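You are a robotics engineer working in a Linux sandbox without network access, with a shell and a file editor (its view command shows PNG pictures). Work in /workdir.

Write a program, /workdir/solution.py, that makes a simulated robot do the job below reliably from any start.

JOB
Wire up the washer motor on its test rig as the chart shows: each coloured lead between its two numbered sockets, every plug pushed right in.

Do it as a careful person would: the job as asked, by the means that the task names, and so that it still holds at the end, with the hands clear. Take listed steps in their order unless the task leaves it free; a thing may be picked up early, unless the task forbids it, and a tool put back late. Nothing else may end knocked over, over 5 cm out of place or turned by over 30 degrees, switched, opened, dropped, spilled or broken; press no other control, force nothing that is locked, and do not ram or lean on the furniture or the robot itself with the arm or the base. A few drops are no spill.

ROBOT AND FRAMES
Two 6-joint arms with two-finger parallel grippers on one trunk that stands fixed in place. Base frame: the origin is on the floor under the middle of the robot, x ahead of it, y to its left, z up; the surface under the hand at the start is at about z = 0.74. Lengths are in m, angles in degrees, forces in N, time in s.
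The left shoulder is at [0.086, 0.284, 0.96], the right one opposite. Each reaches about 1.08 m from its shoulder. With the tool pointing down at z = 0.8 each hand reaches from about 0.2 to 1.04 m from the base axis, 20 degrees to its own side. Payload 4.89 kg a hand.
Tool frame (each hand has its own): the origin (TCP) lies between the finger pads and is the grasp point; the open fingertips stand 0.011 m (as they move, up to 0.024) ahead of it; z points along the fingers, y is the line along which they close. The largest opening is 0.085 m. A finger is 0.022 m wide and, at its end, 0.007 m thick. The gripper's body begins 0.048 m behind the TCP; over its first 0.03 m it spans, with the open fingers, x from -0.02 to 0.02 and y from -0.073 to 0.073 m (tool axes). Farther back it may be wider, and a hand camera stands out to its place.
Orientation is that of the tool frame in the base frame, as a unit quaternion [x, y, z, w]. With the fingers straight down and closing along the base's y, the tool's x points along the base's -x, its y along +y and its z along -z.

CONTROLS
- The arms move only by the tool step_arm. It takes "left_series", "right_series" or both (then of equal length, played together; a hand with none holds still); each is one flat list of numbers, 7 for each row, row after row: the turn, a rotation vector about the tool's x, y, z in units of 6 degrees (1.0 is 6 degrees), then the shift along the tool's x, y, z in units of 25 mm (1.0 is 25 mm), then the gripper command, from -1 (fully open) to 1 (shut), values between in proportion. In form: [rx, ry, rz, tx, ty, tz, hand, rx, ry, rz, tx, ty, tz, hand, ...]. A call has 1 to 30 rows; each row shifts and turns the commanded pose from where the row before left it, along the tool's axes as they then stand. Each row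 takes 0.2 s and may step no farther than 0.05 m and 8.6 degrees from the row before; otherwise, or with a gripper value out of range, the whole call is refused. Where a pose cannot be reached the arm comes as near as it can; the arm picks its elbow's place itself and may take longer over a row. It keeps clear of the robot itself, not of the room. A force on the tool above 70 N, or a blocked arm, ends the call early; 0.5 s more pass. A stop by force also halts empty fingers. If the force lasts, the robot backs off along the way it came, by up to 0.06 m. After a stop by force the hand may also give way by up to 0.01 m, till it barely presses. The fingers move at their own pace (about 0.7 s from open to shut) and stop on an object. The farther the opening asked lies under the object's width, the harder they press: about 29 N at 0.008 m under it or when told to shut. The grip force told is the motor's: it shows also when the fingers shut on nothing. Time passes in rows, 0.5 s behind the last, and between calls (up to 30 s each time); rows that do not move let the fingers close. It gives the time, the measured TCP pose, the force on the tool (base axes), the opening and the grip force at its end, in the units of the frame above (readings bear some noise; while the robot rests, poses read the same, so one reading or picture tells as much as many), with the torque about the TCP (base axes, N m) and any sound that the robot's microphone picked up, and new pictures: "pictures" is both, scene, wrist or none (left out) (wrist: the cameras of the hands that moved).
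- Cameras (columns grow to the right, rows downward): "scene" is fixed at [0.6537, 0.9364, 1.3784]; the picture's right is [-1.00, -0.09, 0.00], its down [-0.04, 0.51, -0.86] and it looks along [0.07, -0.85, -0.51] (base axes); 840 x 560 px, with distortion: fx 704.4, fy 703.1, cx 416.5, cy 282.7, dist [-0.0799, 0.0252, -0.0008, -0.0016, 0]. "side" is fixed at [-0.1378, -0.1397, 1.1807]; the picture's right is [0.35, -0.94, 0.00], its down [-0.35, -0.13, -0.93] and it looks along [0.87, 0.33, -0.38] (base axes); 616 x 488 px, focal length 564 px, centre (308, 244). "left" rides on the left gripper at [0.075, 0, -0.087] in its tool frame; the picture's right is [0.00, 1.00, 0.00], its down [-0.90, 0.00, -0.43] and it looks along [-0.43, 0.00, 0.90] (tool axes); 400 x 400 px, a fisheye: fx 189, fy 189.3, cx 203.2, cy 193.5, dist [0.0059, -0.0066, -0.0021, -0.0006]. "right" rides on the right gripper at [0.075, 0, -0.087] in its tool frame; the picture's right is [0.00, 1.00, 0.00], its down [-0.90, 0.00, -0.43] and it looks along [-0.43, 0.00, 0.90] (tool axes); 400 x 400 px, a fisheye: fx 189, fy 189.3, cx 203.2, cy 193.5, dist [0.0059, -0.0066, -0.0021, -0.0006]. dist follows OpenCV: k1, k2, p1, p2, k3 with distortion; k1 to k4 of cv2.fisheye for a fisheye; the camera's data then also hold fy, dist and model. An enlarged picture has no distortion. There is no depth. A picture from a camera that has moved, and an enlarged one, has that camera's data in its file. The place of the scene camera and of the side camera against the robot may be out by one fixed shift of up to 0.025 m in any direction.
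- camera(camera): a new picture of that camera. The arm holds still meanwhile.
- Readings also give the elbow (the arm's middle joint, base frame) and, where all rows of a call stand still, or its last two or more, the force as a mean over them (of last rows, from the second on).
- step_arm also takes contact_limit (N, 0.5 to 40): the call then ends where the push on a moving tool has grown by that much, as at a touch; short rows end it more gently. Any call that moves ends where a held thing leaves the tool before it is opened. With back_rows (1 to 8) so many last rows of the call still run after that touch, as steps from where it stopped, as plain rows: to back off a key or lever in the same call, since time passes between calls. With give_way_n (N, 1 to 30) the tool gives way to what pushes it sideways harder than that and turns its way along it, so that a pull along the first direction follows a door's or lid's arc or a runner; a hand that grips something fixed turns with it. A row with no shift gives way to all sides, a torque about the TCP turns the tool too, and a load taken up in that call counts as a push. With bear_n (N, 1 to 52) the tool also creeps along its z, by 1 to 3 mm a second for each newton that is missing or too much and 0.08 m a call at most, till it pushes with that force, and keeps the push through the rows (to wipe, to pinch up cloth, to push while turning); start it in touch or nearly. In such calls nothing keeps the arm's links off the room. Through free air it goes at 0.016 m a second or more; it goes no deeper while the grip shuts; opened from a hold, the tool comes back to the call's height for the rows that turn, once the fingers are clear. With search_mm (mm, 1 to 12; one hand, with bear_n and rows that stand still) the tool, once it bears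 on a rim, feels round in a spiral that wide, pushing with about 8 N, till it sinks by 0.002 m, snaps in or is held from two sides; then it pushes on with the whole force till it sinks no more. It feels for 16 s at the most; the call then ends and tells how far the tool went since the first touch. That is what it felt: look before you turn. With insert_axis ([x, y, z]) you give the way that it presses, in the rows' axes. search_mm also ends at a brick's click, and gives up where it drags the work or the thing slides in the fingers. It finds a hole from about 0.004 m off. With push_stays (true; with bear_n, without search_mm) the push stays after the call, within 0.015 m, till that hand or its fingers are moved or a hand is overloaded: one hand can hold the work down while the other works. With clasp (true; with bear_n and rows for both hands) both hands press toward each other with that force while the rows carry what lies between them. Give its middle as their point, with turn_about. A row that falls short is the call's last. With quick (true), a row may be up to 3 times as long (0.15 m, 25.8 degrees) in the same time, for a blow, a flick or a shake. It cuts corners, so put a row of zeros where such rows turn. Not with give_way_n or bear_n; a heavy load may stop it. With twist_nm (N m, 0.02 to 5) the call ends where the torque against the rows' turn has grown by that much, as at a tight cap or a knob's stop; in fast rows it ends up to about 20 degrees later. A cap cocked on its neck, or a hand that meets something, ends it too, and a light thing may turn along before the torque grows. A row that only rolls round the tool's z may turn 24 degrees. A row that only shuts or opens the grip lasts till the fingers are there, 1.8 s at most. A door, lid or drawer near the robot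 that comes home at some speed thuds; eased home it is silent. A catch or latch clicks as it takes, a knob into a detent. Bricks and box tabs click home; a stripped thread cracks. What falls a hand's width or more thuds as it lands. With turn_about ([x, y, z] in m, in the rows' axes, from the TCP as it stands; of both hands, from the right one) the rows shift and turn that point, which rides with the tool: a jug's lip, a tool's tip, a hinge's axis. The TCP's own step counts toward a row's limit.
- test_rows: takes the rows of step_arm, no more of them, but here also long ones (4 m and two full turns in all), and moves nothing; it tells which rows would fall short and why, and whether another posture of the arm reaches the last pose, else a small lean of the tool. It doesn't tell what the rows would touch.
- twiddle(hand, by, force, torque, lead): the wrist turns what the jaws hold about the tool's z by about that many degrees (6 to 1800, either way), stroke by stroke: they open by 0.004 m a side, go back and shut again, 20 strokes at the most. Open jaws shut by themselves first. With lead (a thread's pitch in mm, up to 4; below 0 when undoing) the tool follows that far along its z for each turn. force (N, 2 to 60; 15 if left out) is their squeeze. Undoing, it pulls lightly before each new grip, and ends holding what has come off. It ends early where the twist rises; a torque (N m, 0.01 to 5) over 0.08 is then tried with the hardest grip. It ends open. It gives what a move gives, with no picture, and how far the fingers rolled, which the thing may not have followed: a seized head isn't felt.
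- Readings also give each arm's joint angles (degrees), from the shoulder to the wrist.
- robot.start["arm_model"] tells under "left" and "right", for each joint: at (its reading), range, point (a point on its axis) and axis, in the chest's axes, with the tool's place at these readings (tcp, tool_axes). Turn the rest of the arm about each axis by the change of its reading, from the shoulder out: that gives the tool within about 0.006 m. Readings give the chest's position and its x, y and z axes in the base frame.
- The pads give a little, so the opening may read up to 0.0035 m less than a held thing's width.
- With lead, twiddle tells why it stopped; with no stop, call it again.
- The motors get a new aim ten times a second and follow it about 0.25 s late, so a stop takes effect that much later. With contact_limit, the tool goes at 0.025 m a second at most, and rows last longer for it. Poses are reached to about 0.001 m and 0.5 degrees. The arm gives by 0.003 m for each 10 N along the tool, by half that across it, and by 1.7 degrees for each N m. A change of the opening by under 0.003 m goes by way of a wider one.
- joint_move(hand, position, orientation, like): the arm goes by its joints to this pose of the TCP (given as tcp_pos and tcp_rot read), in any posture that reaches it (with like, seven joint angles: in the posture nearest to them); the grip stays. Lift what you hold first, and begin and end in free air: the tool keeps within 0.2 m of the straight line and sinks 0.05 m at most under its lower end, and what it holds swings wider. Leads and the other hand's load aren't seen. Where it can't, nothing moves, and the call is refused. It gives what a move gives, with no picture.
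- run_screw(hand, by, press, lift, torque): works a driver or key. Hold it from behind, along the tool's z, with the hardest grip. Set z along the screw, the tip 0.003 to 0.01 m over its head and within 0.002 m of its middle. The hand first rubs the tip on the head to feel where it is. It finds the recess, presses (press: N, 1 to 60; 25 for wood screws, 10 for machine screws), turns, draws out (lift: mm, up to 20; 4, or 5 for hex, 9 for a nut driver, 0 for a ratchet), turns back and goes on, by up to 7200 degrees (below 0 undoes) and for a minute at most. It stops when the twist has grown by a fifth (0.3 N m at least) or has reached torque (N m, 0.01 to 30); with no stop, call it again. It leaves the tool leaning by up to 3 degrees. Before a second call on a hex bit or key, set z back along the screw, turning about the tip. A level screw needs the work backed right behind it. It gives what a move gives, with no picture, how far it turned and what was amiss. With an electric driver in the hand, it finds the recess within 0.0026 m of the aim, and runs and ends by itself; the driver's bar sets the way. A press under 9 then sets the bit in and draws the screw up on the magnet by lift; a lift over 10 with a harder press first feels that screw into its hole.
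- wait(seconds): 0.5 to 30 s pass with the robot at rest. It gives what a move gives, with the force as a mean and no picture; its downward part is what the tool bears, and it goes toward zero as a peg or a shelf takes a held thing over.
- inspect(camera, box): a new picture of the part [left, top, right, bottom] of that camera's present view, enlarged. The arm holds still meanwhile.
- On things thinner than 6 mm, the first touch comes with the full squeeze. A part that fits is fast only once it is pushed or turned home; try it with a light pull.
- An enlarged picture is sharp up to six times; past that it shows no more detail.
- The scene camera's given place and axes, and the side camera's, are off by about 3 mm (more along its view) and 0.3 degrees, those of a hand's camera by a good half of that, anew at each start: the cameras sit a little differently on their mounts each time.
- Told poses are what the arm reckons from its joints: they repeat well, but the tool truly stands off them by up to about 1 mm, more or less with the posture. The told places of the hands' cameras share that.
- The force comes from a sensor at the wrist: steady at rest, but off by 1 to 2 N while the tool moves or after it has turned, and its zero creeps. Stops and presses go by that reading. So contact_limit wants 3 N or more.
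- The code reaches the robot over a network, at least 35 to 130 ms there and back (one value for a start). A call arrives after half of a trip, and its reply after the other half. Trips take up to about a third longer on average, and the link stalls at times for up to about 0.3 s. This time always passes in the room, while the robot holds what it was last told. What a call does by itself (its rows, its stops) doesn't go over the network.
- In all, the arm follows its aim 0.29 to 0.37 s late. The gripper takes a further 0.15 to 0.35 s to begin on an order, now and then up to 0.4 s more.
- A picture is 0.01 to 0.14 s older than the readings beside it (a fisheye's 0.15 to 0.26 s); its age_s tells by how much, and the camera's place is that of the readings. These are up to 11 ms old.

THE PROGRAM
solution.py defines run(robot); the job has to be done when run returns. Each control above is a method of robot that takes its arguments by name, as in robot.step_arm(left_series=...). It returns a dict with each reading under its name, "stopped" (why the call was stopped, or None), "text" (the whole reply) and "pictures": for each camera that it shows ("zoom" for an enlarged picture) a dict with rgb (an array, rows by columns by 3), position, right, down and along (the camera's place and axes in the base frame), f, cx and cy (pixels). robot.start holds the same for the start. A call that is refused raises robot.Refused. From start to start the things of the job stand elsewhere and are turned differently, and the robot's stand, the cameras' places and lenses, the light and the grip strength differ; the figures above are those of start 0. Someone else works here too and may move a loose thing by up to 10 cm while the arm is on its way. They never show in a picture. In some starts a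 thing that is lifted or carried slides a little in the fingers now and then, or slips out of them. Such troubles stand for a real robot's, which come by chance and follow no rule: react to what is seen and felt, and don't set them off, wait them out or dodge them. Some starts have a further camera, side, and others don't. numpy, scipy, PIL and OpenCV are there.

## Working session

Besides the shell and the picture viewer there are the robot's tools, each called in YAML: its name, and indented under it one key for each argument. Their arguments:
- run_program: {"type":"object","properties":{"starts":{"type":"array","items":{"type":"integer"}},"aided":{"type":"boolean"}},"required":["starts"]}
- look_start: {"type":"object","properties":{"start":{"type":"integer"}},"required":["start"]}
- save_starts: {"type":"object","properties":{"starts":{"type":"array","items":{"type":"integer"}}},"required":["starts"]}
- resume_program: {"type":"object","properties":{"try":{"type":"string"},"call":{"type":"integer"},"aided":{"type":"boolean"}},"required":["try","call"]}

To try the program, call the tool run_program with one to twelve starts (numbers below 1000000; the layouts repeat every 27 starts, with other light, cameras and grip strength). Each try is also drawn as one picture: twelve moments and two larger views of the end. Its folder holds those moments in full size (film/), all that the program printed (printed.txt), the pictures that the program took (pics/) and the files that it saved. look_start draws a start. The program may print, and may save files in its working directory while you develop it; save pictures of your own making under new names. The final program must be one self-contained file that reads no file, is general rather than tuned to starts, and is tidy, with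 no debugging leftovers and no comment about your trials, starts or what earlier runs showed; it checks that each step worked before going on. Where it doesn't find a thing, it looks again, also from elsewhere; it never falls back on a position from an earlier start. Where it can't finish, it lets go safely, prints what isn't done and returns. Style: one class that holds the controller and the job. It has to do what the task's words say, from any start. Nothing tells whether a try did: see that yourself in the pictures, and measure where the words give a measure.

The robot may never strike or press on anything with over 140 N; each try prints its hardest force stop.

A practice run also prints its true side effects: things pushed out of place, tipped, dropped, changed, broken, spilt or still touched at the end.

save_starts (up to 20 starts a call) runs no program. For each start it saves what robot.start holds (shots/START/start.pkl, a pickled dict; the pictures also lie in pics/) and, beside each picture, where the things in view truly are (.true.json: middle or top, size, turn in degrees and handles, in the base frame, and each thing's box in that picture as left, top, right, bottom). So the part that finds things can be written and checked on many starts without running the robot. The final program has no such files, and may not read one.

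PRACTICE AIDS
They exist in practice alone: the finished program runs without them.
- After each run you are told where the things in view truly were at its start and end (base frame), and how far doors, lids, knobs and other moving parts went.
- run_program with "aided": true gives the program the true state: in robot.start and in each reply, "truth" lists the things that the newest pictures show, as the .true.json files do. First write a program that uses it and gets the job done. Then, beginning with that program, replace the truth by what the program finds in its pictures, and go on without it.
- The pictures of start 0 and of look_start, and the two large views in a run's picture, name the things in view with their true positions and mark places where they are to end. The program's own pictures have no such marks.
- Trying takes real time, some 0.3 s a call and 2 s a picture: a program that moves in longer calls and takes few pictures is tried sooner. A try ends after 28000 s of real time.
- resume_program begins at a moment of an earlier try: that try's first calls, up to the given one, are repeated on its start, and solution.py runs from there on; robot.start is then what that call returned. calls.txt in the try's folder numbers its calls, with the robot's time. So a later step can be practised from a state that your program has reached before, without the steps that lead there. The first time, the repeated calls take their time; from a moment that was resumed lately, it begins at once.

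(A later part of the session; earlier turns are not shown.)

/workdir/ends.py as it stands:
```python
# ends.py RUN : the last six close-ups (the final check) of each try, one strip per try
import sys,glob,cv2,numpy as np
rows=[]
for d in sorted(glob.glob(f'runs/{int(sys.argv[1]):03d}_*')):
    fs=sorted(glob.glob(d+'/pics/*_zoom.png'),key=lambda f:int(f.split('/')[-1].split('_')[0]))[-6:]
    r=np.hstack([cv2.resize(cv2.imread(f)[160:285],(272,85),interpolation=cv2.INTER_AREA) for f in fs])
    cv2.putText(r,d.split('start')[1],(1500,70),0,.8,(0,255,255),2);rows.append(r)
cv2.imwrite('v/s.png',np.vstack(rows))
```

View /workdir/runs/022_start231/film.png

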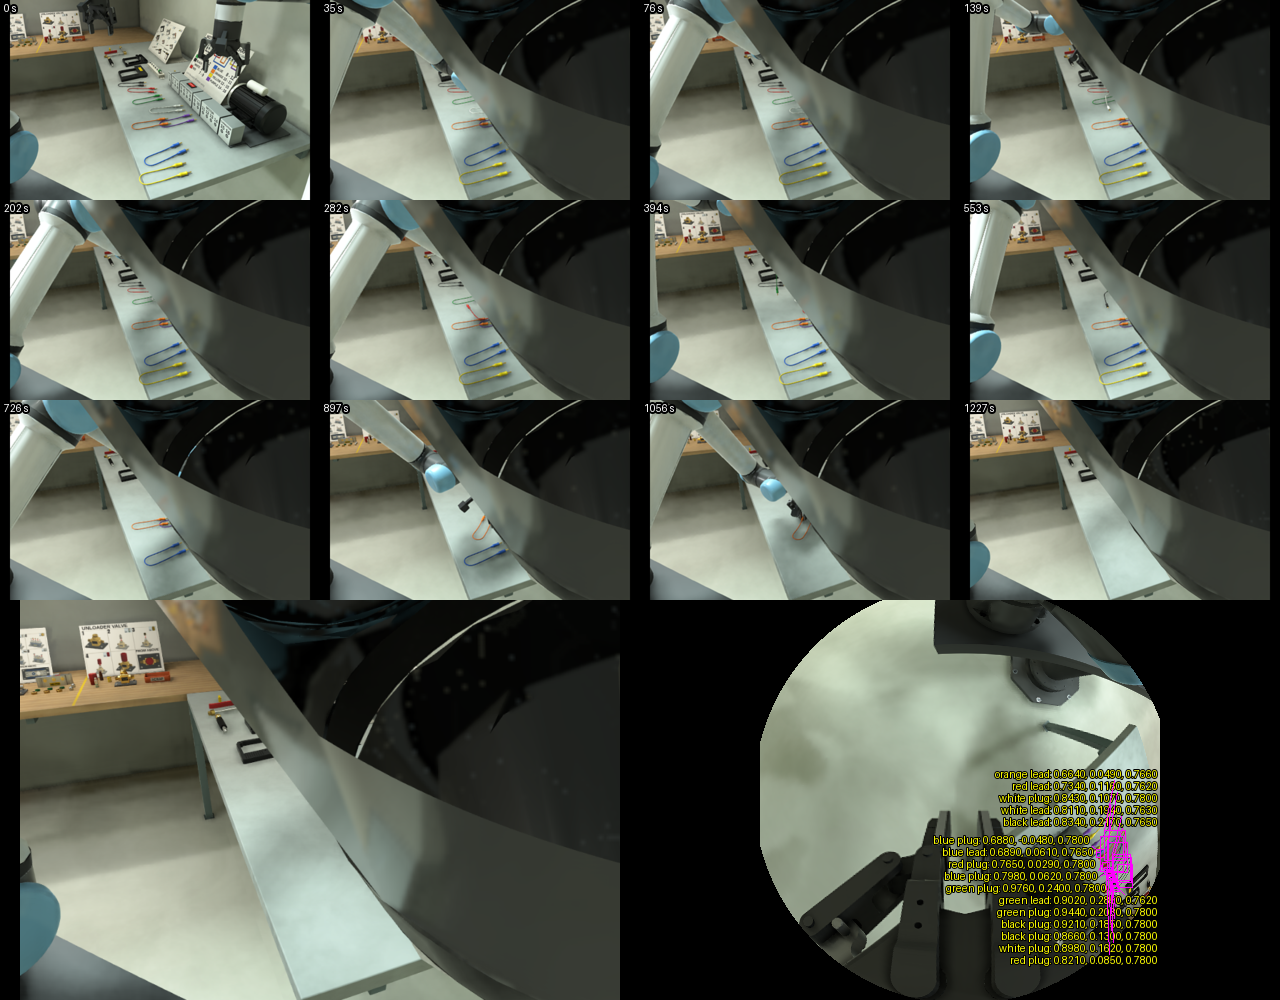

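run_program:
  starts: [236,237,238,48213,130577,274906,391442,518731,660218,745009,872364,999301]

```text
start 236: the program ran to its end; ended at 1092 s after 549 calls; force stops 0; side effects: none; picture: runs/023_start236/film.png
truly, at the start (base frame, m): green lead middle [0.683, 0.245, 0.743]; green plug middle [0.767, 0.214, 0.746], turned -124.0 degrees; green plug middle [0.744, 0.179, 0.746], turned -124.0 degrees; black lead middle [0.812, 0.288, 0.743]; black plug middle [0.868, 0.229, 0.746], turned -135.0 degrees; black plug middle [0.838, 0.199, 0.746], turned -135.0 degrees; white lead middle [0.604, 0.256, 0.743]; white plug middle [0.668, 0.192, 0.746], turned -144.0 degrees; white plug middle [0.633, 0.171, 0.746], turned -149.0 degrees; red lead middle [0.745, 0.391, 0.743]; red plug middle [0.78, 0.308, 0.746], turned -171.0 degrees; red plug middle [0.739, 0.301, 0.746], turned -171.0 degrees; blue lead middle [0.463, -0.002, 0.743]; blue plug middle [0.519, -0.072, 0.746], turned -155.0 degrees; blue plug middle [0.481, -0.09, 0.746], turned -155.0 degrees; orange lead middle [0.563, 0.13, 0.743]
truly, at the end (base frame, m): green lead middle [0.864, 0.248, 0.763]; green plug middle [0.941, 0.205, 0.78], turned -135.0 degrees; green plug middle [0.908, 0.172, 0.78], turned -135.0 degrees; black lead middle [0.809, 0.191, 0.768]; black plug middle [0.886, 0.15, 0.78], turned -135.0 degrees; black plug middle [0.83, 0.094, 0.78], turned -135.0 degrees; white lead middle [0.775, 0.159, 0.765]; white plug middle [0.863, 0.127, 0.78], turned -135.0 degrees; white plug middle [0.808, 0.072, 0.78], turned -135.0 degrees; red lead middle [0.697, 0.08, 0.764]; red plug middle [0.785, 0.049, 0.78], turned -135.0 degrees; red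 plug middle [0.73, -0.006, 0.78], turned -135.0 degrees; blue lead middle [0.653, 0.026, 0.768]; blue plug middle [0.763, 0.027, 0.78], turned -135.0 degrees; blue plug middle [0.652, -0.084, 0.78], turned -135.0 degrees; orange lead middle [0.632, 0.015, 0.763]
Done: every lead is wired as the chart shows, and every plug is seen right in.

start 237: the program ran to its end; ended at 1092 s after 531 calls; force stops 0; side effects: none; picture: runs/023_start237/film.png
truly, at the start (base frame, m): green lead middle [0.753, 0.322, 0.743]; green plug middle [0.819, 0.267, 0.746], turned -144.0 degrees; green plug middle [0.79, 0.237, 0.746], turned -148.0 degrees; black lead middle [0.729, 0.497, 0.743]; black plug middle [0.792, 0.432, 0.746], turned -149.0 degrees; black plug middle [0.756, 0.411, 0.746], turned -149.0 degrees; white lead middle [0.632, 0.312, 0.743]; white plug middle [0.706, 0.262, 0.746], turned -137.0 degrees; white plug middle [0.679, 0.236, 0.746], turned -136.0 degrees; red lead middle [0.801, 0.366, 0.743]; red plug middle [0.89, 0.341, 0.746], turned -118.0 degrees; red plug middle [0.865, 0.307, 0.746], turned -120.0 degrees; blue lead middle [0.392, 0.099, 0.743]; blue plug middle [0.466, 0.047, 0.746], turned -139.0 degrees; blue plug middle [0.434, 0.019, 0.746], turned -139.0 degrees; orange lead middle [0.646, 0.209, 0.743]
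truly, at the end (base frame, m): green lead middle [0.864, 0.319, 0.763]; green plug middle [0.941, 0.275, 0.78], turned -135.0 degrees; green plug middle [0.908, 0.243, 0.78], turned -135.0 degrees; black lead middle [0.798, 0.253, 0.764]; black plug middle [0.886, 0.22, 0.78], turned -135.0 degrees; black plug middle [0.83, 0.165, 0.78], turned -135.0 degrees; white lead middle [0.775, 0.23, 0.765]; white plug middle [0.863, 0.198, 0.78], turned -135.0 degrees; white plug middle [0.808, 0.142, 0.78], turned -135.0 degrees; red lead middle [0.697, 0.149, 0.762]; red plug middle [0.785, 0.12, 0.78], turned -134.0 degrees; red plug middle [0.73, 0.065, 0.78], turned -135.0 degrees; blue lead middle [0.653, 0.096, 0.768]; blue plug middle [0.763, 0.097, 0.78], turned -135.0 degrees; blue plug middle [0.652, -0.013, 0.78], turned -135.0 degrees; orange lead middle [0.632, 0.085, 0.762]
Done: every lead is wired as the chart shows, and every plug is seen right in.

start 238: the program ran to its end; ended at 1069 s after 527 calls; force stops 0; side effects: none; picture: runs/023_start238/film.png
truly, at the start (base frame, m): green lead middle [0.687, 0.202, 0.743]; green plug middle [0.759, 0.151, 0.746], turned -136.0 degrees; green plug middle [0.729, 0.121, 0.746], turned -136.0 degrees; black lead middle [0.834, 0.368, 0.743]; black plug middle [0.918, 0.335, 0.746], turned -125.0 degrees; black plug middle [0.894, 0.301, 0.746], turned -125.0 degrees; white lead middle [0.583, 0.22, 0.743]; white plug middle [0.665, 0.183, 0.746], turned -128.0 degrees; white plug middle [0.639, 0.15, 0.746], turned -128.0 degrees; red lead middle [0.757, 0.321, 0.743]; red plug middle [0.795, 0.24, 0.746], turned -168.0 degrees; red plug middle [0.754, 0.231, 0.746],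 turned -168.0 degrees; blue lead middle [0.344, 0.064, 0.743]; blue plug middle [0.42, 0.015, 0.746], turned -136.0 degrees; blue plug middle [0.389, -0.014, 0.746], turned -136.0 degrees; orange lead middle [0.504, 0.176, 0.743]
truly, at the end (base frame, m): green lead middle [0.833, 0.286, 0.762]; green plug middle [0.905, 0.24, 0.78], turned -135.0 degrees; green plug middle [0.873, 0.208, 0.78], turned -135.0 degrees; black lead middle [0.763, 0.217, 0.763]; black plug middle [0.85, 0.185, 0.78], turned -135.0 degrees; black plug middle [0.795, 0.13, 0.78], turned -136.0 degrees; white lead middle [0.74, 0.194, 0.763]; white plug middle [0.828, 0.162, 0.78], turned -135.0 degrees; white plug middle [0.772, 0.107, 0.78], turned -135.0 degrees; red lead middle [0.663, 0.116, 0.761]; red plug middle [0.75, 0.085, 0.78], turned -135.0 degrees; red plug middle [0.695, 0.029, 0.78], turned -135.0 degrees; blue lead middle [0.617, 0.061, 0.77]; blue plug middle [0.727, 0.062, 0.78], turned -135.0 degrees; blue plug middle [0.617, -0.048, 0.78], turned -135.0 degrees; orange lead middle [0.597, 0.051, 0.762]
Done: every lead is wired as the chart shows, and every plug is seen right in.

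start 48213: the program ran to its end; ended at 1076 s after 527 calls; force stops 0; side effects: none; picture: runs/023_start48213/film.png
truly, at the start (base frame, m): green lead middle [0.694, 0.322, 0.743]; green plug middle [0.771, 0.277, 0.746], turned -134.0 degrees; green plug middle [0.742, 0.246, 0.746], turned -134.0 degrees; black lead middle [0.897, 0.465, 0.743]; black plug middle [0.969, 0.412, 0.746], turned -140.0 degrees; black plug middle [0.937, 0.385, 0.746], turned -140.0 degrees; white lead middle [0.668, 0.229, 0.743]; white plug middle [0.75, 0.194, 0.746], turned -127.0 degrees; white plug middle [0.725, 0.16, 0.746], turned -127.0 degrees; red lead middle [0.747, 0.467, 0.743]; red plug middle [0.808, 0.401, 0.746], turned -151.0 degrees; red plug middle [0.772, 0.38, 0.746], turned -151.0 degrees; blue lead middle [0.424, 0.14, 0.743]; blue plug middle [0.464, 0.059, 0.746], turned -167.0 degrees; blue plug middle [0.424, 0.05, 0.746], turned -166.0 degrees; orange lead middle [0.63, 0.181, 0.743]
truly, at the end (base frame, m): green lead middle [0.865, 0.319, 0.763]; green plug middle [0.941, 0.275, 0.78], turned -135.0 degrees; green plug middle [0.908, 0.243, 0.78], turned -135.0 degrees; black lead middle [0.799, 0.252, 0.763]; black plug middle [0.886, 0.22, 0.78], turned -135.0 degrees; black plug middle [0.831, 0.165, 0.78], turned -135.0 degrees; white lead middle [0.776, 0.23, 0.763]; white plug middle [0.863, 0.198, 0.78], turned -135.0 degrees; white plug middle [0.808, 0.143, 0.78], turned -135.0 degrees; red lead middle [0.699, 0.151, 0.762]; red plug middle [0.785, 0.12, 0.78], turned -135.0 degrees; red plug middle [0.73, 0.065, 0.78], turned -135.0 degrees; blue lead middle [0.653, 0.097, 0.769]; blue plug middle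 [0.763, 0.097, 0.78], turned -135.0 degrees; blue plug middle [0.652, -0.013, 0.78], turned -135.0 degrees; orange lead middle [0.632, 0.086, 0.761]
Done: every lead is wired as the chart shows, and every plug is seen right in.

start 130577: the program ran to its end; ended at 1068 s after 521 calls; force stops 0; side effects: none; picture: runs/023_start130577/film.png
truly, at the start (base frame, m): green lead middle [0.775, 0.205, 0.744]; green plug middle [0.864, 0.216, 0.746], turned -96.0 degrees; green plug middle [0.859, 0.175, 0.746], turned -96.0 degrees; black lead middle [0.71, 0.414, 0.742]; black plug middle [0.784, 0.364, 0.746], turned -138.0 degrees; black plug middle [0.753, 0.336, 0.746], turned -138.0 degrees; white lead middle [0.568, 0.18, 0.743]; white plug middle [0.658, 0.186, 0.746], turned -100.0 degrees; white plug middle [0.651, 0.145, 0.746], turned -99.0 degrees; red lead middle [0.85, 0.376, 0.743]; red plug middle [0.884, 0.293, 0.746], turned -172.0 degrees; red plug middle [0.842, 0.287, 0.746], turned -172.0 degrees; blue lead middle [0.399, 0.054, 0.743]; blue plug middle [0.45, -0.02, 0.746], turned -159.0 degrees; blue plug middle [0.411, -0.035, 0.746], turned -159.0 degrees; orange lead middle [0.731, 0.168, 0.744]
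truly, at the end (base frame, m): green lead middle [0.864, 0.248, 0.763]; green plug middle [0.941, 0.205, 0.78], turned -135.0 degrees; green plug middle [0.908, 0.172, 0.78], turned -135.0 degrees; black lead middle [0.798, 0.182, 0.766]; black plug middle [0.886, 0.15, 0.78], turned -135.0 degrees; black plug middle [0.83, 0.094, 0.78], turned -135.0 degrees; white lead middle [0.776, 0.159, 0.764]; white plug middle [0.863, 0.127, 0.78], turned -135.0 degrees; white plug middle [0.808, 0.072, 0.78], turned -135.0 degrees; red lead middle [0.698, 0.081, 0.764]; red plug middle [0.785, 0.049, 0.78], turned -135.0 degrees; red plug middle [0.73, -0.006, 0.78], turned -135.0 degrees; blue lead middle [0.654, 0.025, 0.764]; blue plug middle [0.763, 0.027, 0.78], turned -135.0 degrees; blue plug middle [0.652, -0.084, 0.78], turned -135.0 degrees; orange lead middle [0.631, 0.015, 0.764]
Done: every lead is wired as the chart shows, and every plug is seen right in.

start 274906: the program ran to its end; ended at 1139 s after 550 calls; force stops 0; side effects: none; picture: runs/023_start274906/film.png
truly, at the start (base frame, m): green lead middle [0.739, 0.184, 0.743]; green plug middle [0.828, 0.169, 0.746], turned -113.0 degrees; green plug middle [0.811, 0.13, 0.746], turned -113.0 degrees; black lead middle [0.812, 0.447, 0.743]; black plug middle [0.899, 0.422, 0.746], turned -120.0 degrees; black plug middle [0.878, 0.385, 0.746], turned -120.0 degrees; white lead middle [0.663, 0.21, 0.743]; white plug middle [0.75, 0.187, 0.746], turned -117.0 degrees; white plug middle [0.731, 0.149, 0.746], turned -117.0 degrees; red lead middle [0.779, 0.402, 0.743]; red plug middle [0.856, 0.357, 0.746], turned -134.0 degrees; red plug middle [0.827, 0.326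, 0.746], turned -134.0 degrees; blue lead middle [0.576, 0.033, 0.743]; blue plug middle [0.646, -0.024, 0.746], turned -143.0 degrees; blue plug middle [0.612, -0.05, 0.746], turned -142.0 degrees; orange lead middle [0.605, 0.047, 0.744]
truly, at the end (base frame, m): green lead middle [0.9, 0.283, 0.761]; green plug middle [0.976, 0.24, 0.78], turned -135.0 degrees; green plug middle [0.944, 0.208, 0.78], turned -135.0 degrees; black lead middle [0.834, 0.216, 0.763]; black plug middle [0.921, 0.185, 0.78], turned -135.0 degrees; black plug middle [0.866, 0.13, 0.78], turned -135.0 degrees; white lead middle [0.812, 0.196, 0.766]; white plug middle [0.898, 0.162, 0.78], turned -135.0 degrees; white plug middle [0.843, 0.107, 0.78], turned -135.0 degrees; red lead middle [0.733, 0.116, 0.764]; red plug middle [0.821, 0.085, 0.78], turned -135.0 degrees; red plug middle [0.765, 0.029, 0.78], turned -135.0 degrees; blue lead middle [0.696, 0.053, 0.773]; blue plug middle [0.688, -0.048, 0.78], turned -135.0 degrees; blue plug middle [0.798, 0.062, 0.78], turned -135.0 degrees; orange lead middle [0.667, 0.049, 0.761]
Setback with 10 plugs in: the plug sits badly in the fingers.
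Done: every lead is wired as the chart shows, and every plug is seen right in.

start 391442: the program ran to its end; ended at 1145 s after 583 calls; force stops 0; side effects: none; picture: runs/023_start391442/film.png
truly, at the start (base frame, m): green lead middle [0.816, 0.225, 0.743]; green plug middle [0.889, 0.173, 0.746], turned -139.0 degrees; green plug middle [0.858, 0.145, 0.746], turned -139.0 degrees; black lead middle [0.767, 0.387, 0.743]; black plug middle [0.831, 0.323, 0.746], turned -149.0 degrees; black plug middle [0.795, 0.301, 0.746], turned -149.0 degrees; white lead middle [0.735, 0.12, 0.743]; white plug middle [0.821, 0.093, 0.746], turned -121.0 degrees; white plug middle [0.8, 0.057, 0.746], turned -121.0 degrees; red lead middle [0.862, 0.273, 0.743]; red plug middle [0.952, 0.265, 0.746], turned -109.0 degrees; red plug middle [0.938, 0.225, 0.746], turned -109.0 degrees; blue lead middle [0.484, -0.035, 0.743]; blue plug middle [0.568, -0.06, 0.746], turned -114.0 degrees; blue plug middle [0.551, -0.098, 0.746], turned -114.0 degrees; orange lead middle [0.645, 0.118, 0.743]
truly, at the end (base frame, m): green lead middle [0.936, 0.249, 0.763]; green plug middle [1.012, 0.205, 0.78], turned -135.0 degrees; green plug middle [0.979, 0.172, 0.78], turned -135.0 degrees; black lead middle [0.869, 0.182, 0.765]; black plug middle [0.956, 0.15, 0.78], turned -135.0 degrees; black plug middle [0.901, 0.094, 0.78], turned -135.0 degrees; white lead middle [0.847, 0.157, 0.761]; white plug middle [0.934, 0.127, 0.78], turned -135.0 degrees; white plug middle [0.878, 0.072, 0.78], turned -135.0 degrees; red lead middle [0.769, 0.081, 0.765]; red plug middle [0.856, 0.049, 0.78], turned -135.0 degrees; red plug middle [0.801,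 -0.006, 0.78], turned -135.0 degrees; blue lead middle [0.726, 0.026, 0.763]; blue plug middle [0.833, 0.027, 0.78], turned -135.0 degrees; blue plug middle [0.723, -0.084, 0.78], turned -135.0 degrees; orange lead middle [0.702, 0.014, 0.762]
Done: every lead is wired as the chart shows, and every plug is seen right in.

start 518731: the program ran to its end; ended at 1172 s after 557 calls; force stops 0; side effects: none; picture: runs/023_start518731/film.png
truly, at the start (base frame, m): green lead middle [0.729, 0.345, 0.743]; green plug middle [0.789, 0.275, 0.746], turned -174.0 degrees; green plug middle [0.747, 0.271, 0.746], turned -174.0 degrees; black lead middle [0.885, 0.4, 0.743]; black plug middle [0.975, 0.392, 0.746], turned -109.0 degrees; black plug middle [0.961, 0.352, 0.746], turned -109.0 degrees; white lead middle [0.606, 0.322, 0.743]; white plug middle [0.661, 0.251, 0.746], turned -156.0 degrees; white plug middle [0.623, 0.234, 0.746], turned -156.0 degrees; red lead middle [0.677, 0.433, 0.743]; red plug middle [0.763, 0.407, 0.746], turned -120.0 degrees; red plug middle [0.742, 0.37, 0.746], turned -120.0 degrees; blue lead middle [0.477, -0.012, 0.743]; blue plug middle [0.514, -0.094, 0.746], turned -169.0 degrees; blue plug middle [0.473, -0.102, 0.746], turned -169.0 degrees; orange lead middle [0.661, 0.189, 0.743]
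truly, at the end (base frame, m): green lead middle [0.852, 0.295, 0.764]; green plug middle [0.941, 0.275, 0.78], turned -135.0 degrees; green plug middle [0.908, 0.243, 0.78], turned -135.0 degrees; black lead middle [0.799, 0.252, 0.762]; black plug middle [0.886, 0.22, 0.78], turned -135.0 degrees; black plug middle [0.83, 0.165, 0.78], turned -135.0 degrees; white lead middle [0.776, 0.23, 0.766]; white plug middle [0.863, 0.198, 0.78], turned -135.0 degrees; white plug middle [0.808, 0.143, 0.78], turned -135.0 degrees; red lead middle [0.694, 0.135, 0.77]; red plug middle [0.785, 0.12, 0.78], turned -135.0 degrees; red plug middle [0.73, 0.065, 0.78], turned 40.0 degrees; blue lead middle [0.653, 0.098, 0.769]; blue plug middle [0.763, 0.097, 0.78], turned -135.0 degrees; blue plug middle [0.652, -0.013, 0.78], turned -135.0 degrees; orange lead middle [0.62, 0.062, 0.761]
Setback with 8 plugs in: the plug sits badly in the fingers.
Done: every lead is wired as the chart shows, and every plug is seen right in.

start 660218: the program ran to its end; ended at 1050 s after 528 calls; force stops 0; side effects: none; picture: runs/023_start660218/film.png
truly, at the start (base frame, m): green lead middle [0.672, 0.355, 0.743]; green plug middle [0.739, 0.295, 0.746], turned -146.0 degrees; green plug middle [0.704, 0.271, 0.746], turned -146.0 degrees; black lead middle [0.871, 0.412, 0.743]; black plug middle [0.949, 0.367, 0.746], turned -133.0 degrees; black plug middle [0.92, 0.336, 0.746], turned -133.0 degrees; white lead middle [0.691, 0.244, 0.743]; white plug middle [0.774, 0.205, 0.746], turned -133.0 degrees; white plug middle [0.745, 0.175, 0.746], turned -133.0 degrees; red lead middle [0.715, 0.414, 0.743]; red plug middle [0.801, 0.386, 0.746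], turned -121.0 degrees; red plug middle [0.779, 0.35, 0.746], turned -121.0 degrees; blue lead middle [0.48, -0.006, 0.743]; blue plug middle [0.543, -0.071, 0.746], turned -150.0 degrees; blue plug middle [0.506, -0.092, 0.746], turned -150.0 degrees; orange lead middle [0.599, 0.224, 0.743]
truly, at the end (base frame, m): green lead middle [0.865, 0.319, 0.764]; green plug middle [0.941, 0.275, 0.78], turned -135.0 degrees; green plug middle [0.908, 0.243, 0.78], turned -135.0 degrees; black lead middle [0.798, 0.252, 0.763]; black plug middle [0.886, 0.22, 0.78], turned -135.0 degrees; black plug middle [0.831, 0.165, 0.78], turned -135.0 degrees; white lead middle [0.773, 0.226, 0.763]; white plug middle [0.863, 0.198, 0.78], turned -135.0 degrees; white plug middle [0.808, 0.142, 0.78], turned -135.0 degrees; red lead middle [0.698, 0.152, 0.764]; red plug middle [0.785, 0.12, 0.78], turned -135.0 degrees; red plug middle [0.73, 0.065, 0.78], turned -135.0 degrees; blue lead middle [0.653, 0.096, 0.768]; blue plug middle [0.763, 0.097, 0.78], turned -135.0 degrees; blue plug middle [0.652, -0.013, 0.78], turned -135.0 degrees; orange lead middle [0.632, 0.086, 0.762]
Done: every lead is wired as the chart shows, and every plug is seen right in.

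start 745009: the program ran to its end; ended at 1086 s after 532 calls; force stops 0; side effects: none; picture: runs/023_start745009/film.png
truly, at the start (base frame, m): green lead middle [0.716, 0.315, 0.743]; green plug middle [0.806, 0.304, 0.746], turned -111.0 degrees; green plug middle [0.791, 0.264, 0.746], turned -111.0 degrees; black lead middle [0.899, 0.477, 0.743]; black plug middle [0.966, 0.417, 0.746], turned -145.0 degrees; black plug middle [0.932, 0.393, 0.746], turned -145.0 degrees; white lead middle [0.661, 0.262, 0.743]; white plug middle [0.736, 0.212, 0.746], turned -138.0 degrees; white plug middle [0.705, 0.184, 0.746], turned -138.0 degrees; red lead middle [0.827, 0.524, 0.743]; red plug middle [0.894, 0.464, 0.746], turned -145.0 degrees; red plug middle [0.859, 0.439, 0.746], turned -146.0 degrees; blue lead middle [0.41, -0.029, 0.743]; blue plug middle [0.5, -0.036, 0.746], turned -108.0 degrees; blue plug middle [0.487, -0.076, 0.746], turned -108.0 degrees; orange lead middle [0.541, 0.29, 0.743]
truly, at the end (base frame, m): green lead middle [0.865, 0.389, 0.762]; green plug middle [0.941, 0.346, 0.78], turned -135.0 degrees; green plug middle [0.908, 0.314, 0.78], turned -135.0 degrees; black lead middle [0.799, 0.322, 0.761]; black plug middle [0.886, 0.291, 0.78], turned -135.0 degrees; black plug middle [0.83, 0.236, 0.78], turned -135.0 degrees; white lead middle [0.776, 0.3, 0.763]; white plug middle [0.863, 0.268, 0.78], turned -135.0 degrees; white plug middle [0.808, 0.213, 0.78], turned -135.0 degrees; red lead middle [0.7, 0.222, 0.761]; red plug middle [0.785, 0.191, 0.78], turned -135.0 degrees; red plug middle [0.73, 0.135, 0.78], turned -135.0 degrees; blue lead middle [0.654, 0.167, 0.765]; blue plug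 middle [0.763, 0.168, 0.78], turned -135.0 degrees; blue plug middle [0.652, 0.058, 0.78], turned -135.0 degrees; orange lead middle [0.631, 0.157, 0.765]
Done: every lead is wired as the chart shows, and every plug is seen right in.

start 872364: the program ran to its end; ended at 1045 s after 531 calls; force stops 0; side effects: none; picture: runs/023_start872364/film.png
truly, at the start (base frame, m): green lead middle [0.753, 0.322, 0.743]; green plug middle [0.819, 0.267, 0.746], turned -144.0 degrees; green plug middle [0.79, 0.237, 0.746], turned -148.0 degrees; black lead middle [0.729, 0.497, 0.743]; black plug middle [0.792, 0.432, 0.746], turned -149.0 degrees; black plug middle [0.756, 0.411, 0.746], turned -149.0 degrees; white lead middle [0.632, 0.312, 0.743]; white plug middle [0.706, 0.261, 0.746], turned -137.0 degrees; white plug middle [0.679, 0.236, 0.746], turned -136.0 degrees; red lead middle [0.801, 0.366, 0.743]; red plug middle [0.89, 0.341, 0.746], turned -118.0 degrees; red plug middle [0.865, 0.307, 0.746], turned -120.0 degrees; blue lead middle [0.392, 0.099, 0.743]; blue plug middle [0.466, 0.047, 0.746], turned -139.0 degrees; blue plug middle [0.434, 0.019, 0.746], turned -139.0 degrees; orange lead middle [0.646, 0.209, 0.743]
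truly, at the end (base frame, m): green lead middle [0.865, 0.319, 0.763]; green plug middle [0.941, 0.276, 0.78], turned -135.0 degrees; green plug middle [0.908, 0.243, 0.78], turned -135.0 degrees; black lead middle [0.798, 0.252, 0.765]; black plug middle [0.886, 0.22, 0.78], turned -135.0 degrees; black plug middle [0.83, 0.165, 0.78], turned -135.0 degrees; white lead middle [0.776, 0.23, 0.766]; white plug middle [0.863, 0.198, 0.78], turned -135.0 degrees; white plug middle [0.808, 0.143, 0.78], turned -135.0 degrees; red lead middle [0.697, 0.15, 0.761]; red plug middle [0.785, 0.12, 0.78], turned -136.0 degrees; red plug middle [0.73, 0.065, 0.78], turned -135.0 degrees; blue lead middle [0.652, 0.097, 0.769]; blue plug middle [0.763, 0.097, 0.78], turned -135.0 degrees; blue plug middle [0.652, -0.013, 0.78], turned -135.0 degrees; orange lead middle [0.632, 0.085, 0.761]
Done: every lead is wired as the chart shows, and every plug is seen right in.

start 999301: the program ran to its end; ended at 1120 s after 552 calls; force stops 0; side effects: none; picture: runs/023_start999301/film.png
truly, at the start (base frame, m): green lead middle [0.795, 0.383, 0.744]; green plug middle [0.829, 0.3, 0.746], turned -167.0 degrees; green plug middle [0.788, 0.293, 0.746], turned -173.0 degrees; black lead middle [0.857, 0.504, 0.743]; black plug middle [0.943, 0.478, 0.746], turned -121.0 degrees; black plug middle [0.922, 0.442, 0.746], turned -121.0 degrees; white lead middle [0.735, 0.238, 0.743]; white plug middle [0.815, 0.195, 0.746], turned -131.0 degrees; white plug middle [0.786, 0.165, 0.746], turned -129.0 degrees; red lead middle [0.843, 0.37, 0.743]; red plug middle [0.931, 0.352, 0.746], turned -116.0 degrees; red plug middle [0.913, 0.313, 0.746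], turned -115.0 degrees; blue lead middle [0.47, 0.125, 0.743]; blue plug middle [0.548, 0.08, 0.746], turned -134.0 degrees; blue plug middle [0.519, 0.05, 0.746], turned -133.0 degrees; orange lead middle [0.666, 0.224, 0.743]
truly, at the end (base frame, m): green lead middle [0.9, 0.353, 0.761]; green plug middle [0.976, 0.311, 0.78], turned -135.0 degrees; green plug middle [0.944, 0.278, 0.78], turned -135.0 degrees; black lead middle [0.834, 0.287, 0.761]; black plug middle [0.921, 0.256, 0.78], turned -135.0 degrees; black plug middle [0.866, 0.2, 0.78], turned -135.0 degrees; white lead middle [0.811, 0.265, 0.763]; white plug middle [0.898, 0.233, 0.78], turned -135.0 degrees; white plug middle [0.843, 0.178, 0.78], turned -135.0 degrees; red lead middle [0.734, 0.186, 0.761]; red plug middle [0.821, 0.155, 0.78], turned -135.0 degrees; red plug middle [0.765, 0.1, 0.78], turned -135.0 degrees; blue lead middle [0.688, 0.132, 0.768]; blue plug middle [0.798, 0.133, 0.78], turned -135.0 degrees; blue plug middle [0.688, 0.022, 0.78], turned -135.0 degrees; orange lead middle [0.667, 0.121, 0.762]
Done: every lead is wired as the chart shows, and every plug is seen right in.
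```

```bash
cd /workdir && sed -i 's/(1500,70)/(1400,70)/' ends.py && python3 ends.py 23 && python3 - <<'E'
import glob,cv2,numpy as np
rows=[]
for s in (518731,274906):
    d=f'runs/023_start{s}'
    fs=sorted(glob.glob(d+'/pics/*_zoom.png'),key=lambda f:int(f.split('/')[-1].split('_')[0]))[-6:]
    rows.append(np.hstack([cv2.imread(f) for f in fs[1:5]]))
cv2.imwrite('v/t.png',np.vstack(rows))
E
md5sum solution.py runs/023_start999301/solution.py; grep -n -E "open\(|pickle|imwrite|truth|np\.load|import " solution.py
```

```text
946318db795d11a4f7aa6fa954a24ec2  solution.py
946318db795d11a4f7aa6fa954a24ec2  runs/023_start999301/solution.py
10:from collections import Counter, namedtuple
11:from contextlib import suppress
12:from functools import cache
13:from itertools import combinations, product
15:import cv2
16:import numpy as np
17:from scipy.ndimage import percentile_filter
18:from scipy.optimize import least_squares, linear_sum_assignment
19:from scipy.spatial import cKDTree
20:from scipy.spatial.transform import Rotation
```

View /workdir/v/s.png

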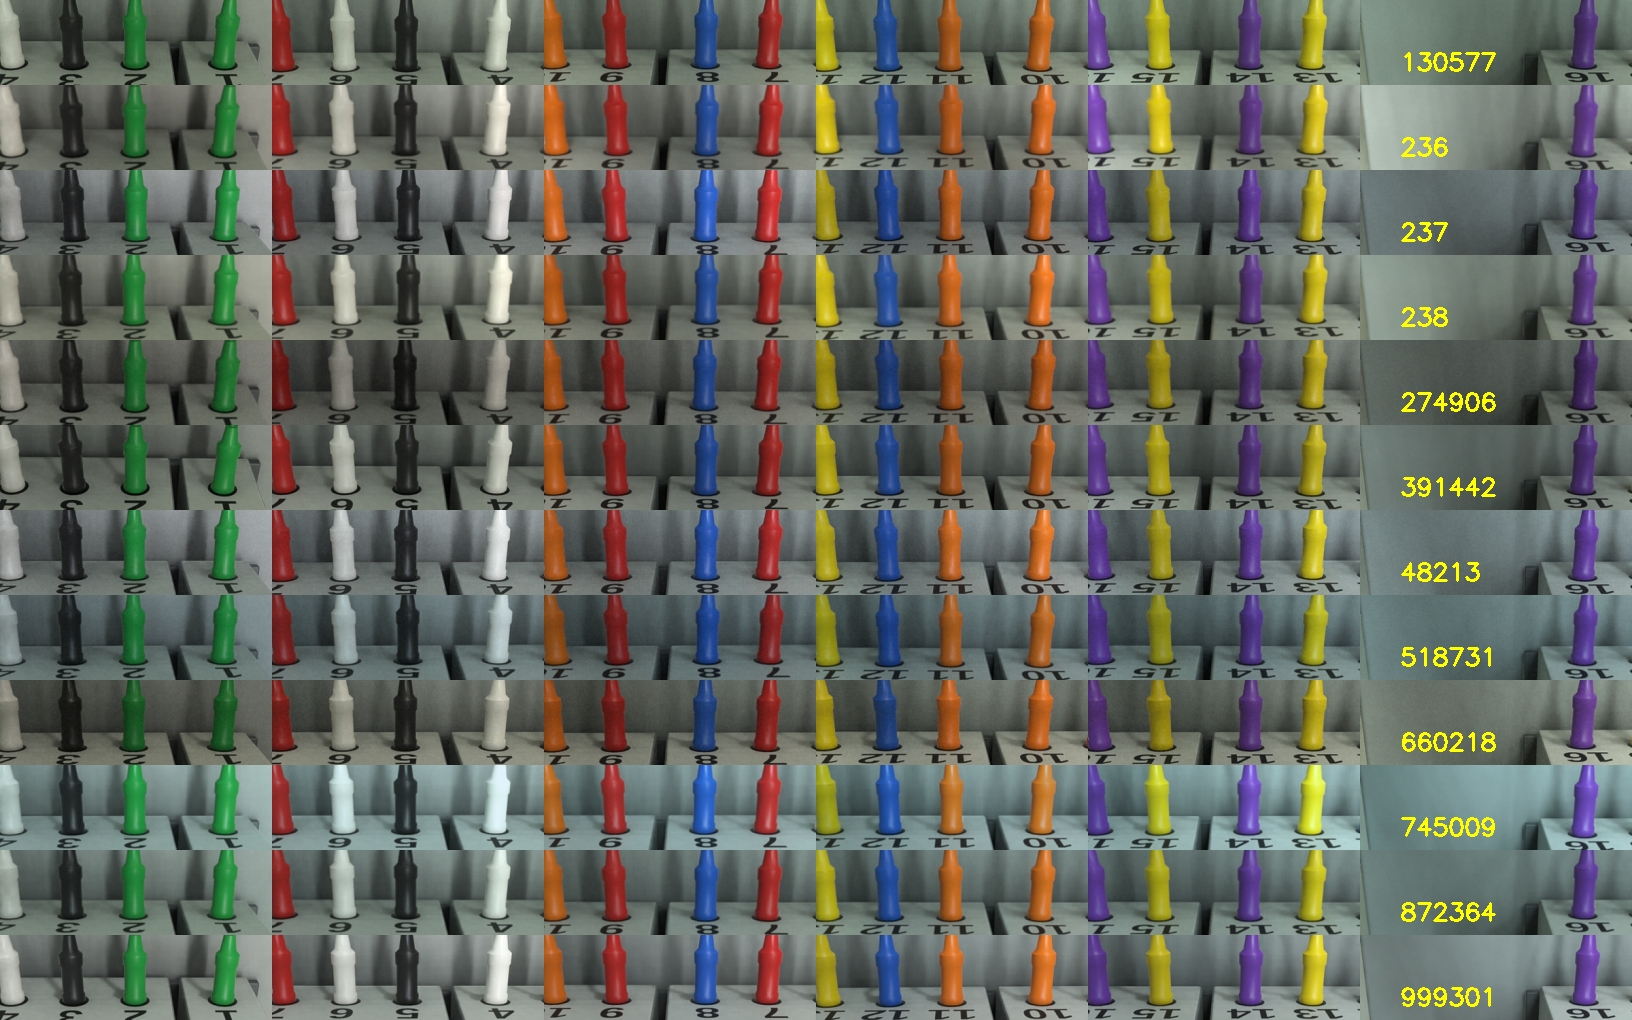

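View /workdir/v/t.png

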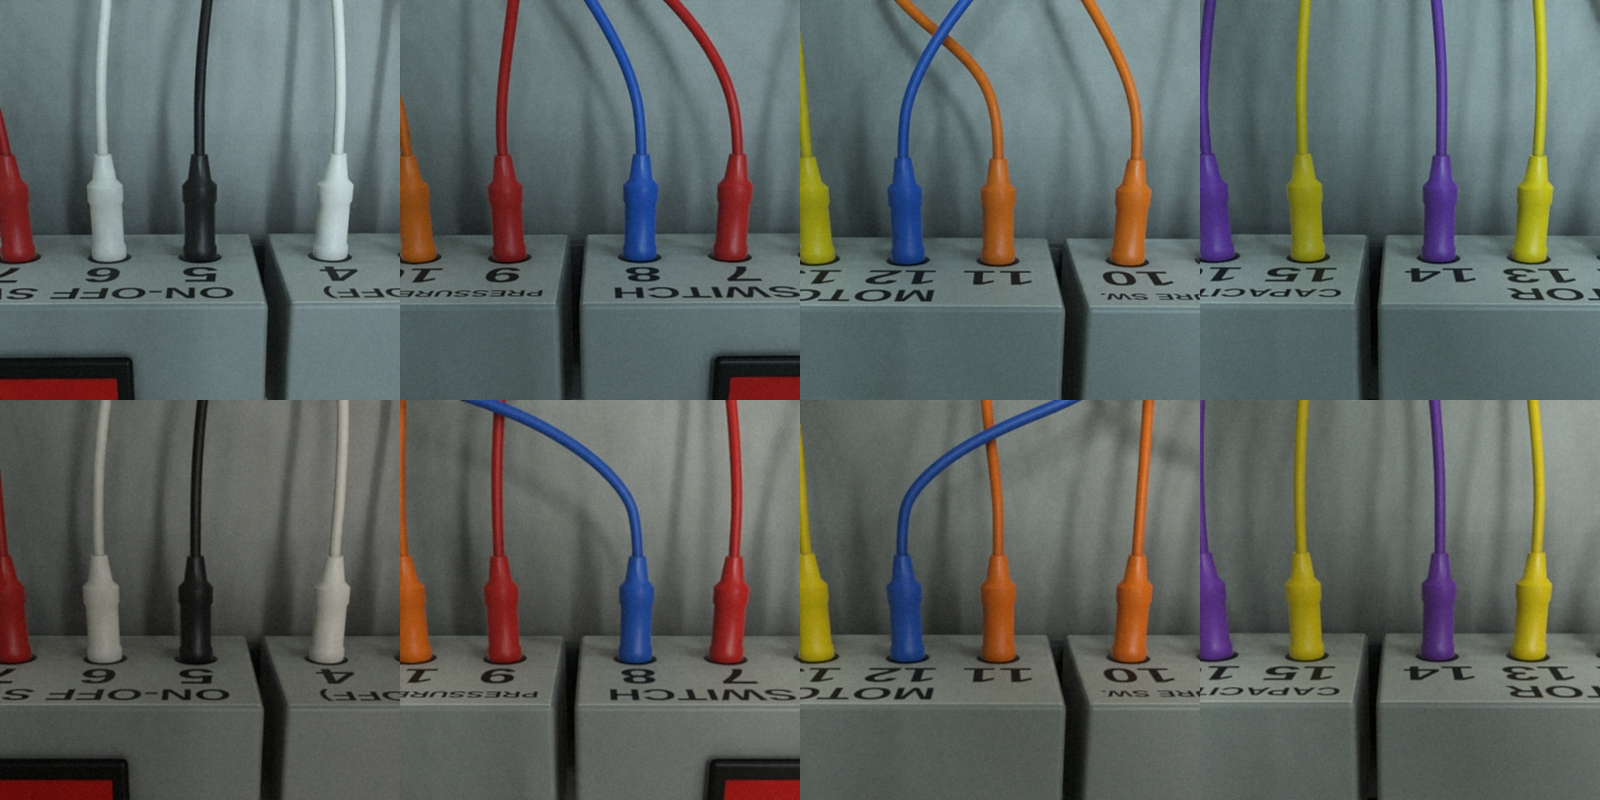

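```bash
cd /workdir && grep -H "Setback" runs/02[123]_*/printed.txt | cut -c1-170; echo; grep -l "^Done" runs/02[123]_*/printed.txt | wc -l; python3 -c "
import glob
print(len({int(d.split('start')[1])%27 for d in glob.glob('runs/02[123]_*')}),'layouts')"; grep -n -B8 -A3 "do not hold the plug" solution.py; ls runs/022_start231/pics | wc -l; ls runs/022_start231/pics | sort -n | head -50 | tr '\n' ' '
```

```text
runs/021_start214/printed.txt:Setback with 9 plugs in: the fingers do not hold the plug by its barrel.
runs/021_start216/printed.txt:Setback with 10 plugs in: the plug sits badly in the fingers.
runs/021_start217/printed.txt:Setback with 12 plugs in: the plug lies too close to other leads.
runs/022_start224/printed.txt:Setback with 3 plugs in: the fingers do not hold the plug by its barrel.
runs/022_start226/printed.txt:Setback with 1 plugs in: the plug sits badly in the fingers.
runs/022_start231/printed.txt:Setback with 1 plugs in: the fingers do not hold the plug by its barrel.
runs/022_start231/printed.txt:Setback with 11 plugs in: the fingers do not hold the plug by its barrel.
runs/022_start231/printed.txt:Setback with 14 plugs in: stopped in row 14 (left hand): the force on the tool changed by as much as was asked; the commanded pose now lies 
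runs/022_start233/printed.txt:Setback with 5 plugs in: the plug sits badly in the fingers.
runs/023_start274906/printed.txt:Setback with 10 plugs in: the plug sits badly in the fingers.
runs/023_start518731/printed.txt:Setback with 8 plugs in: the plug sits badly in the fingers.

36
27 layouts
776-        return path + [goal]
777-
778-    def grip(self, opening):
779-        self.opening = opening
780-        self.play([])
781-
782-    def expect_plug(self):
783-        if not GRIP_WIDTHS[0] < self.state["left_width"] < GRIP_WIDTHS[1]:
784:            raise Setback("the fingers do not hold the plug by its barrel")
785-
786-    def let_go(self):
787-        """Opens the fingers, draws them out of whatever lies about them and backs off the rig."""
422
000_left.json 000_left.png 000_right.json 000_right.png 000_scene.json 000_scene.png 000_side.json 000_side.png 004_zoom.json 004_zoom.png 005_zoom.json 005_zoom.png 008_zoom.json 008_zoom.png 010_zoom.json 010_zoom.png 012_zoom.json 012_zoom.png 015_zoom.json 015_zoom.png 017_zoom.json 017_zoom.png 020_zoom.json 020_zoom.png 022_zoom.json 022_zoom.png 025_zoom.json 025_zoom.png 027_zoom.json 027_zoom.png 030_zoom.json 030_zoom.png 032_zoom.json 032_zoom.png 035_zoom.json 035_zoom.png 038_zoom.json 038_zoom.png 040_zoom.json 040_zoom.png 043_zoom.json 043_zoom.png 045_zoom.json 045_zoom.png 048_zoom.json 048_zoom.png 050_zoom.json 050_zoom.png 053_zoom.json 053_zoom.png 
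```

```bash
cd /workdir && grep -n "expect_plug" solution.py; python3 - <<'E'
import glob,cv2,numpy as np
def sheet(d,lo,hi):
    fs=[f for f in sorted(glob.glob(d+'/pics/*_zoom.png'),key=lambda f:int(f.split('/')[-1].split('_')[0])) if lo<=int(f.split('/')[-1].split('_')[0])<=hi][:24]
    ims=[]
    for f in fs:
        i=cv2.resize(cv2.imread(f),(135,135),interpolation=cv2.INTER_AREA)
        cv2.putText(i,d.split('start')[1]+':'+f.split('/')[-1][:3],(2,12),0,.4,(0,255,255),1);ims.append(i)
    ims+= [np.zeros((135,135,3),np.uint8)]*(24-len(ims))
    return np.vstack([np.hstack(ims[:12]),np.hstack(ims[12:])])
cv2.imwrite('v/t.png',np.vstack([sheet('runs/021_start214',295,360),sheet('runs/022_start224',115,180),sheet('runs/022_start231',55,120),sheet('runs/022_start231',375,440)]))
E
```

```text
738:            self.expect_plug()
782:    def expect_plug(self):
992:        self.expect_plug()
```

View /workdir/v/t.png

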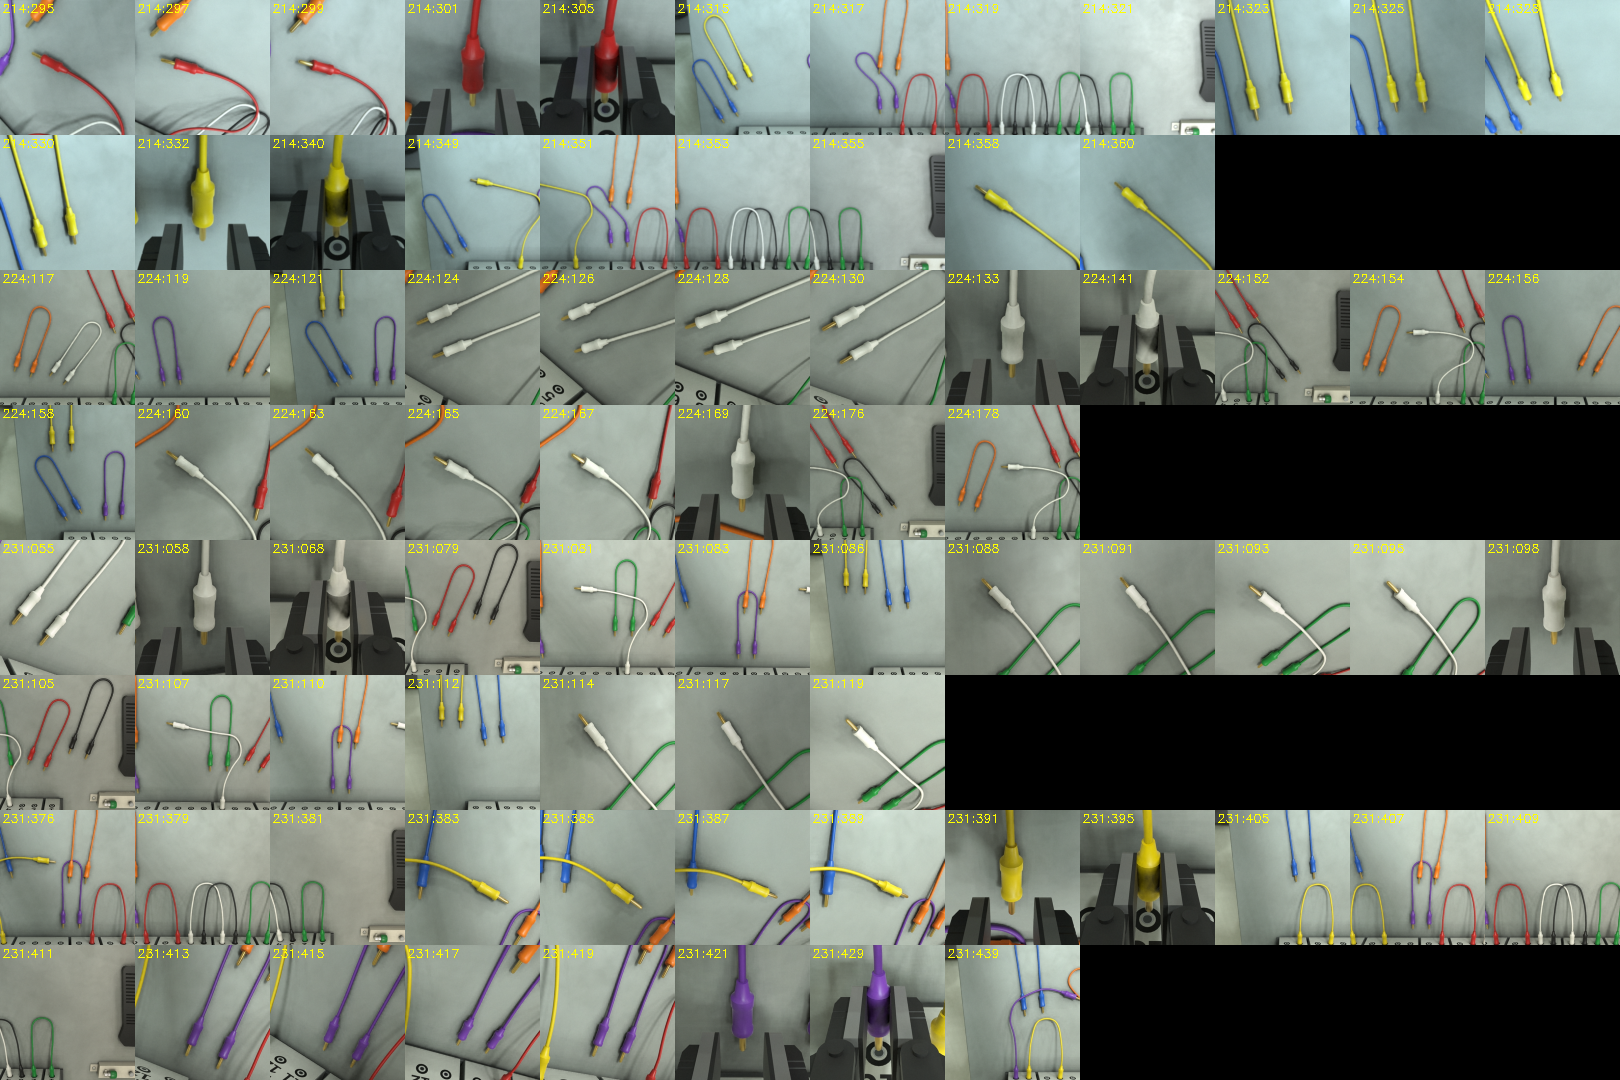

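```bash
cd /workdir && sed -n '730,740p;786,797p;984,1000p' solution.py; p(){ echo "== $1"; sed -n "$2p" runs/$1/calls.txt | tr '\n' ';'; echo; }; echo normal; p 021_start214 301,306; echo lost; p 022_start224 169,176; p 022_start231 98,105; p 021_start214 363,376; p 022_start231 452,468
```

```text
        for first in range(0, len(rows), 30):
            series = {f"{hand}_series": np.ravel(rows[first:first + 30]).tolist()}
            self.state.update(self.robot.step_arm(**series, **options))
            self.listen()
            if self.state["stopped"]:
                self.aim[hand] = self.reading(hand)
                break
        if self.held:
            self.expect_plug()
        return not self.state["stopped"]

    def let_go(self):
        """Opens the fingers, draws them out of whatever lies about them and backs off the rig."""
        self.held = None
        if self.opening <= CABLE_OPENING:
            self.grip(max(self.state["left_width"] + 7 * MM, 13 * MM))
        aim = self.shifted(0)
        if aim.pos[2] < TRAVEL_HEIGHT - 0.01:
            back = -0.02 * aim.rot[:, 2]
            up = back * (X + Y) + (TRAVEL_HEIGHT - aim.pos[2]) * Z
            away = up + min(0, BEHIND_LOOPS - aim.pos[0]) * X
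            self.move(self.shifted(back), self.shifted(up), self.shifted(away), step=0.02)
        self.opening = PICK_OPENING
        if self.tool().pos[2] > pose.pos[2] + leeway:
            raise Setback("something is in the fingers' way")
        self.grip(closed)
        if self.state["left_width"] < closed + 0.5 * MM:
            raise Setback("the fingers closed on nothing")

    def take(self, plug, grasp):
        self.pinch(plug, grasp)
        self.expect_plug()
        held = carry_plug(invert(self.tool()), plug)
        self.held = held._replace(face=held.face * (X + Z), axis=unit(held.axis * (X + Z)))

    def take_at_socket(self, socket, gap):
        plug = Plug(self.colour_at(socket), SOCKETS[socket] - gap * X, X, 1)
        self.doubted.add(socket)
        self.take(plug, self.first_in_reach(
            Grasp(tilt, pinching_pose(plug.face - 15 * MM * X, X, tilt, 0), PICK_OPENING, None)
normal
== 021_start214
301 613.1 s step_arm;302 614.6 s step_arm;303 618.3 s step_arm;304 621.0 s step_arm;305 621.1 s inspect;306 623.4 s step_arm;
lost
== 022_start224
169 337.2 s step_arm;170 338.7 s step_arm;171 340.4 s step_arm;172 344.1 s step_arm;173 347.3 s step_arm;174 347.6 s inspect;175 349.9 s step_arm;176 350.1 s inspect;
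== 022_start231
98 191.2 s step_arm;99 191.3 s inspect;100 194.6 s step_arm;101 196.4 s step_arm;102 202.0 s step_arm;103 202.1 s inspect;104 204.3 s step_arm;105 206.3 s step_arm;
== 021_start214
363 724.5 s step_arm;364 724.6 s inspect;365 726.8 s step_arm;366 726.9 s inspect;367 729.2 s step_arm;368 729.3 s inspect;369 731.7 s step_arm;370 731.8 s inspect;371 735.7 s step_arm;372 735.8 s inspect;373 739.2 s step_arm;374 740.9 s step_arm;375 756.0 s step_arm;376 758.3 s step_arm;
== 022_start231
452 920.8 s step_arm;453 920.9 s inspect;454 924.7 s step_arm;455 924.9 s inspect;456 928.4 s step_arm;457 930.2 s step_arm;458 944.5 s step_arm;459 948.7 s step_arm;460 952.6 s step_arm;461 955.8 s step_arm;462 956.0 s inspect;463 958.1 s step_arm;464 960.3 s step_arm;465 962.9 s step_arm;466 964.5 s step_arm;467 966.1 s step_arm;468 967.8 s step_arm;
```

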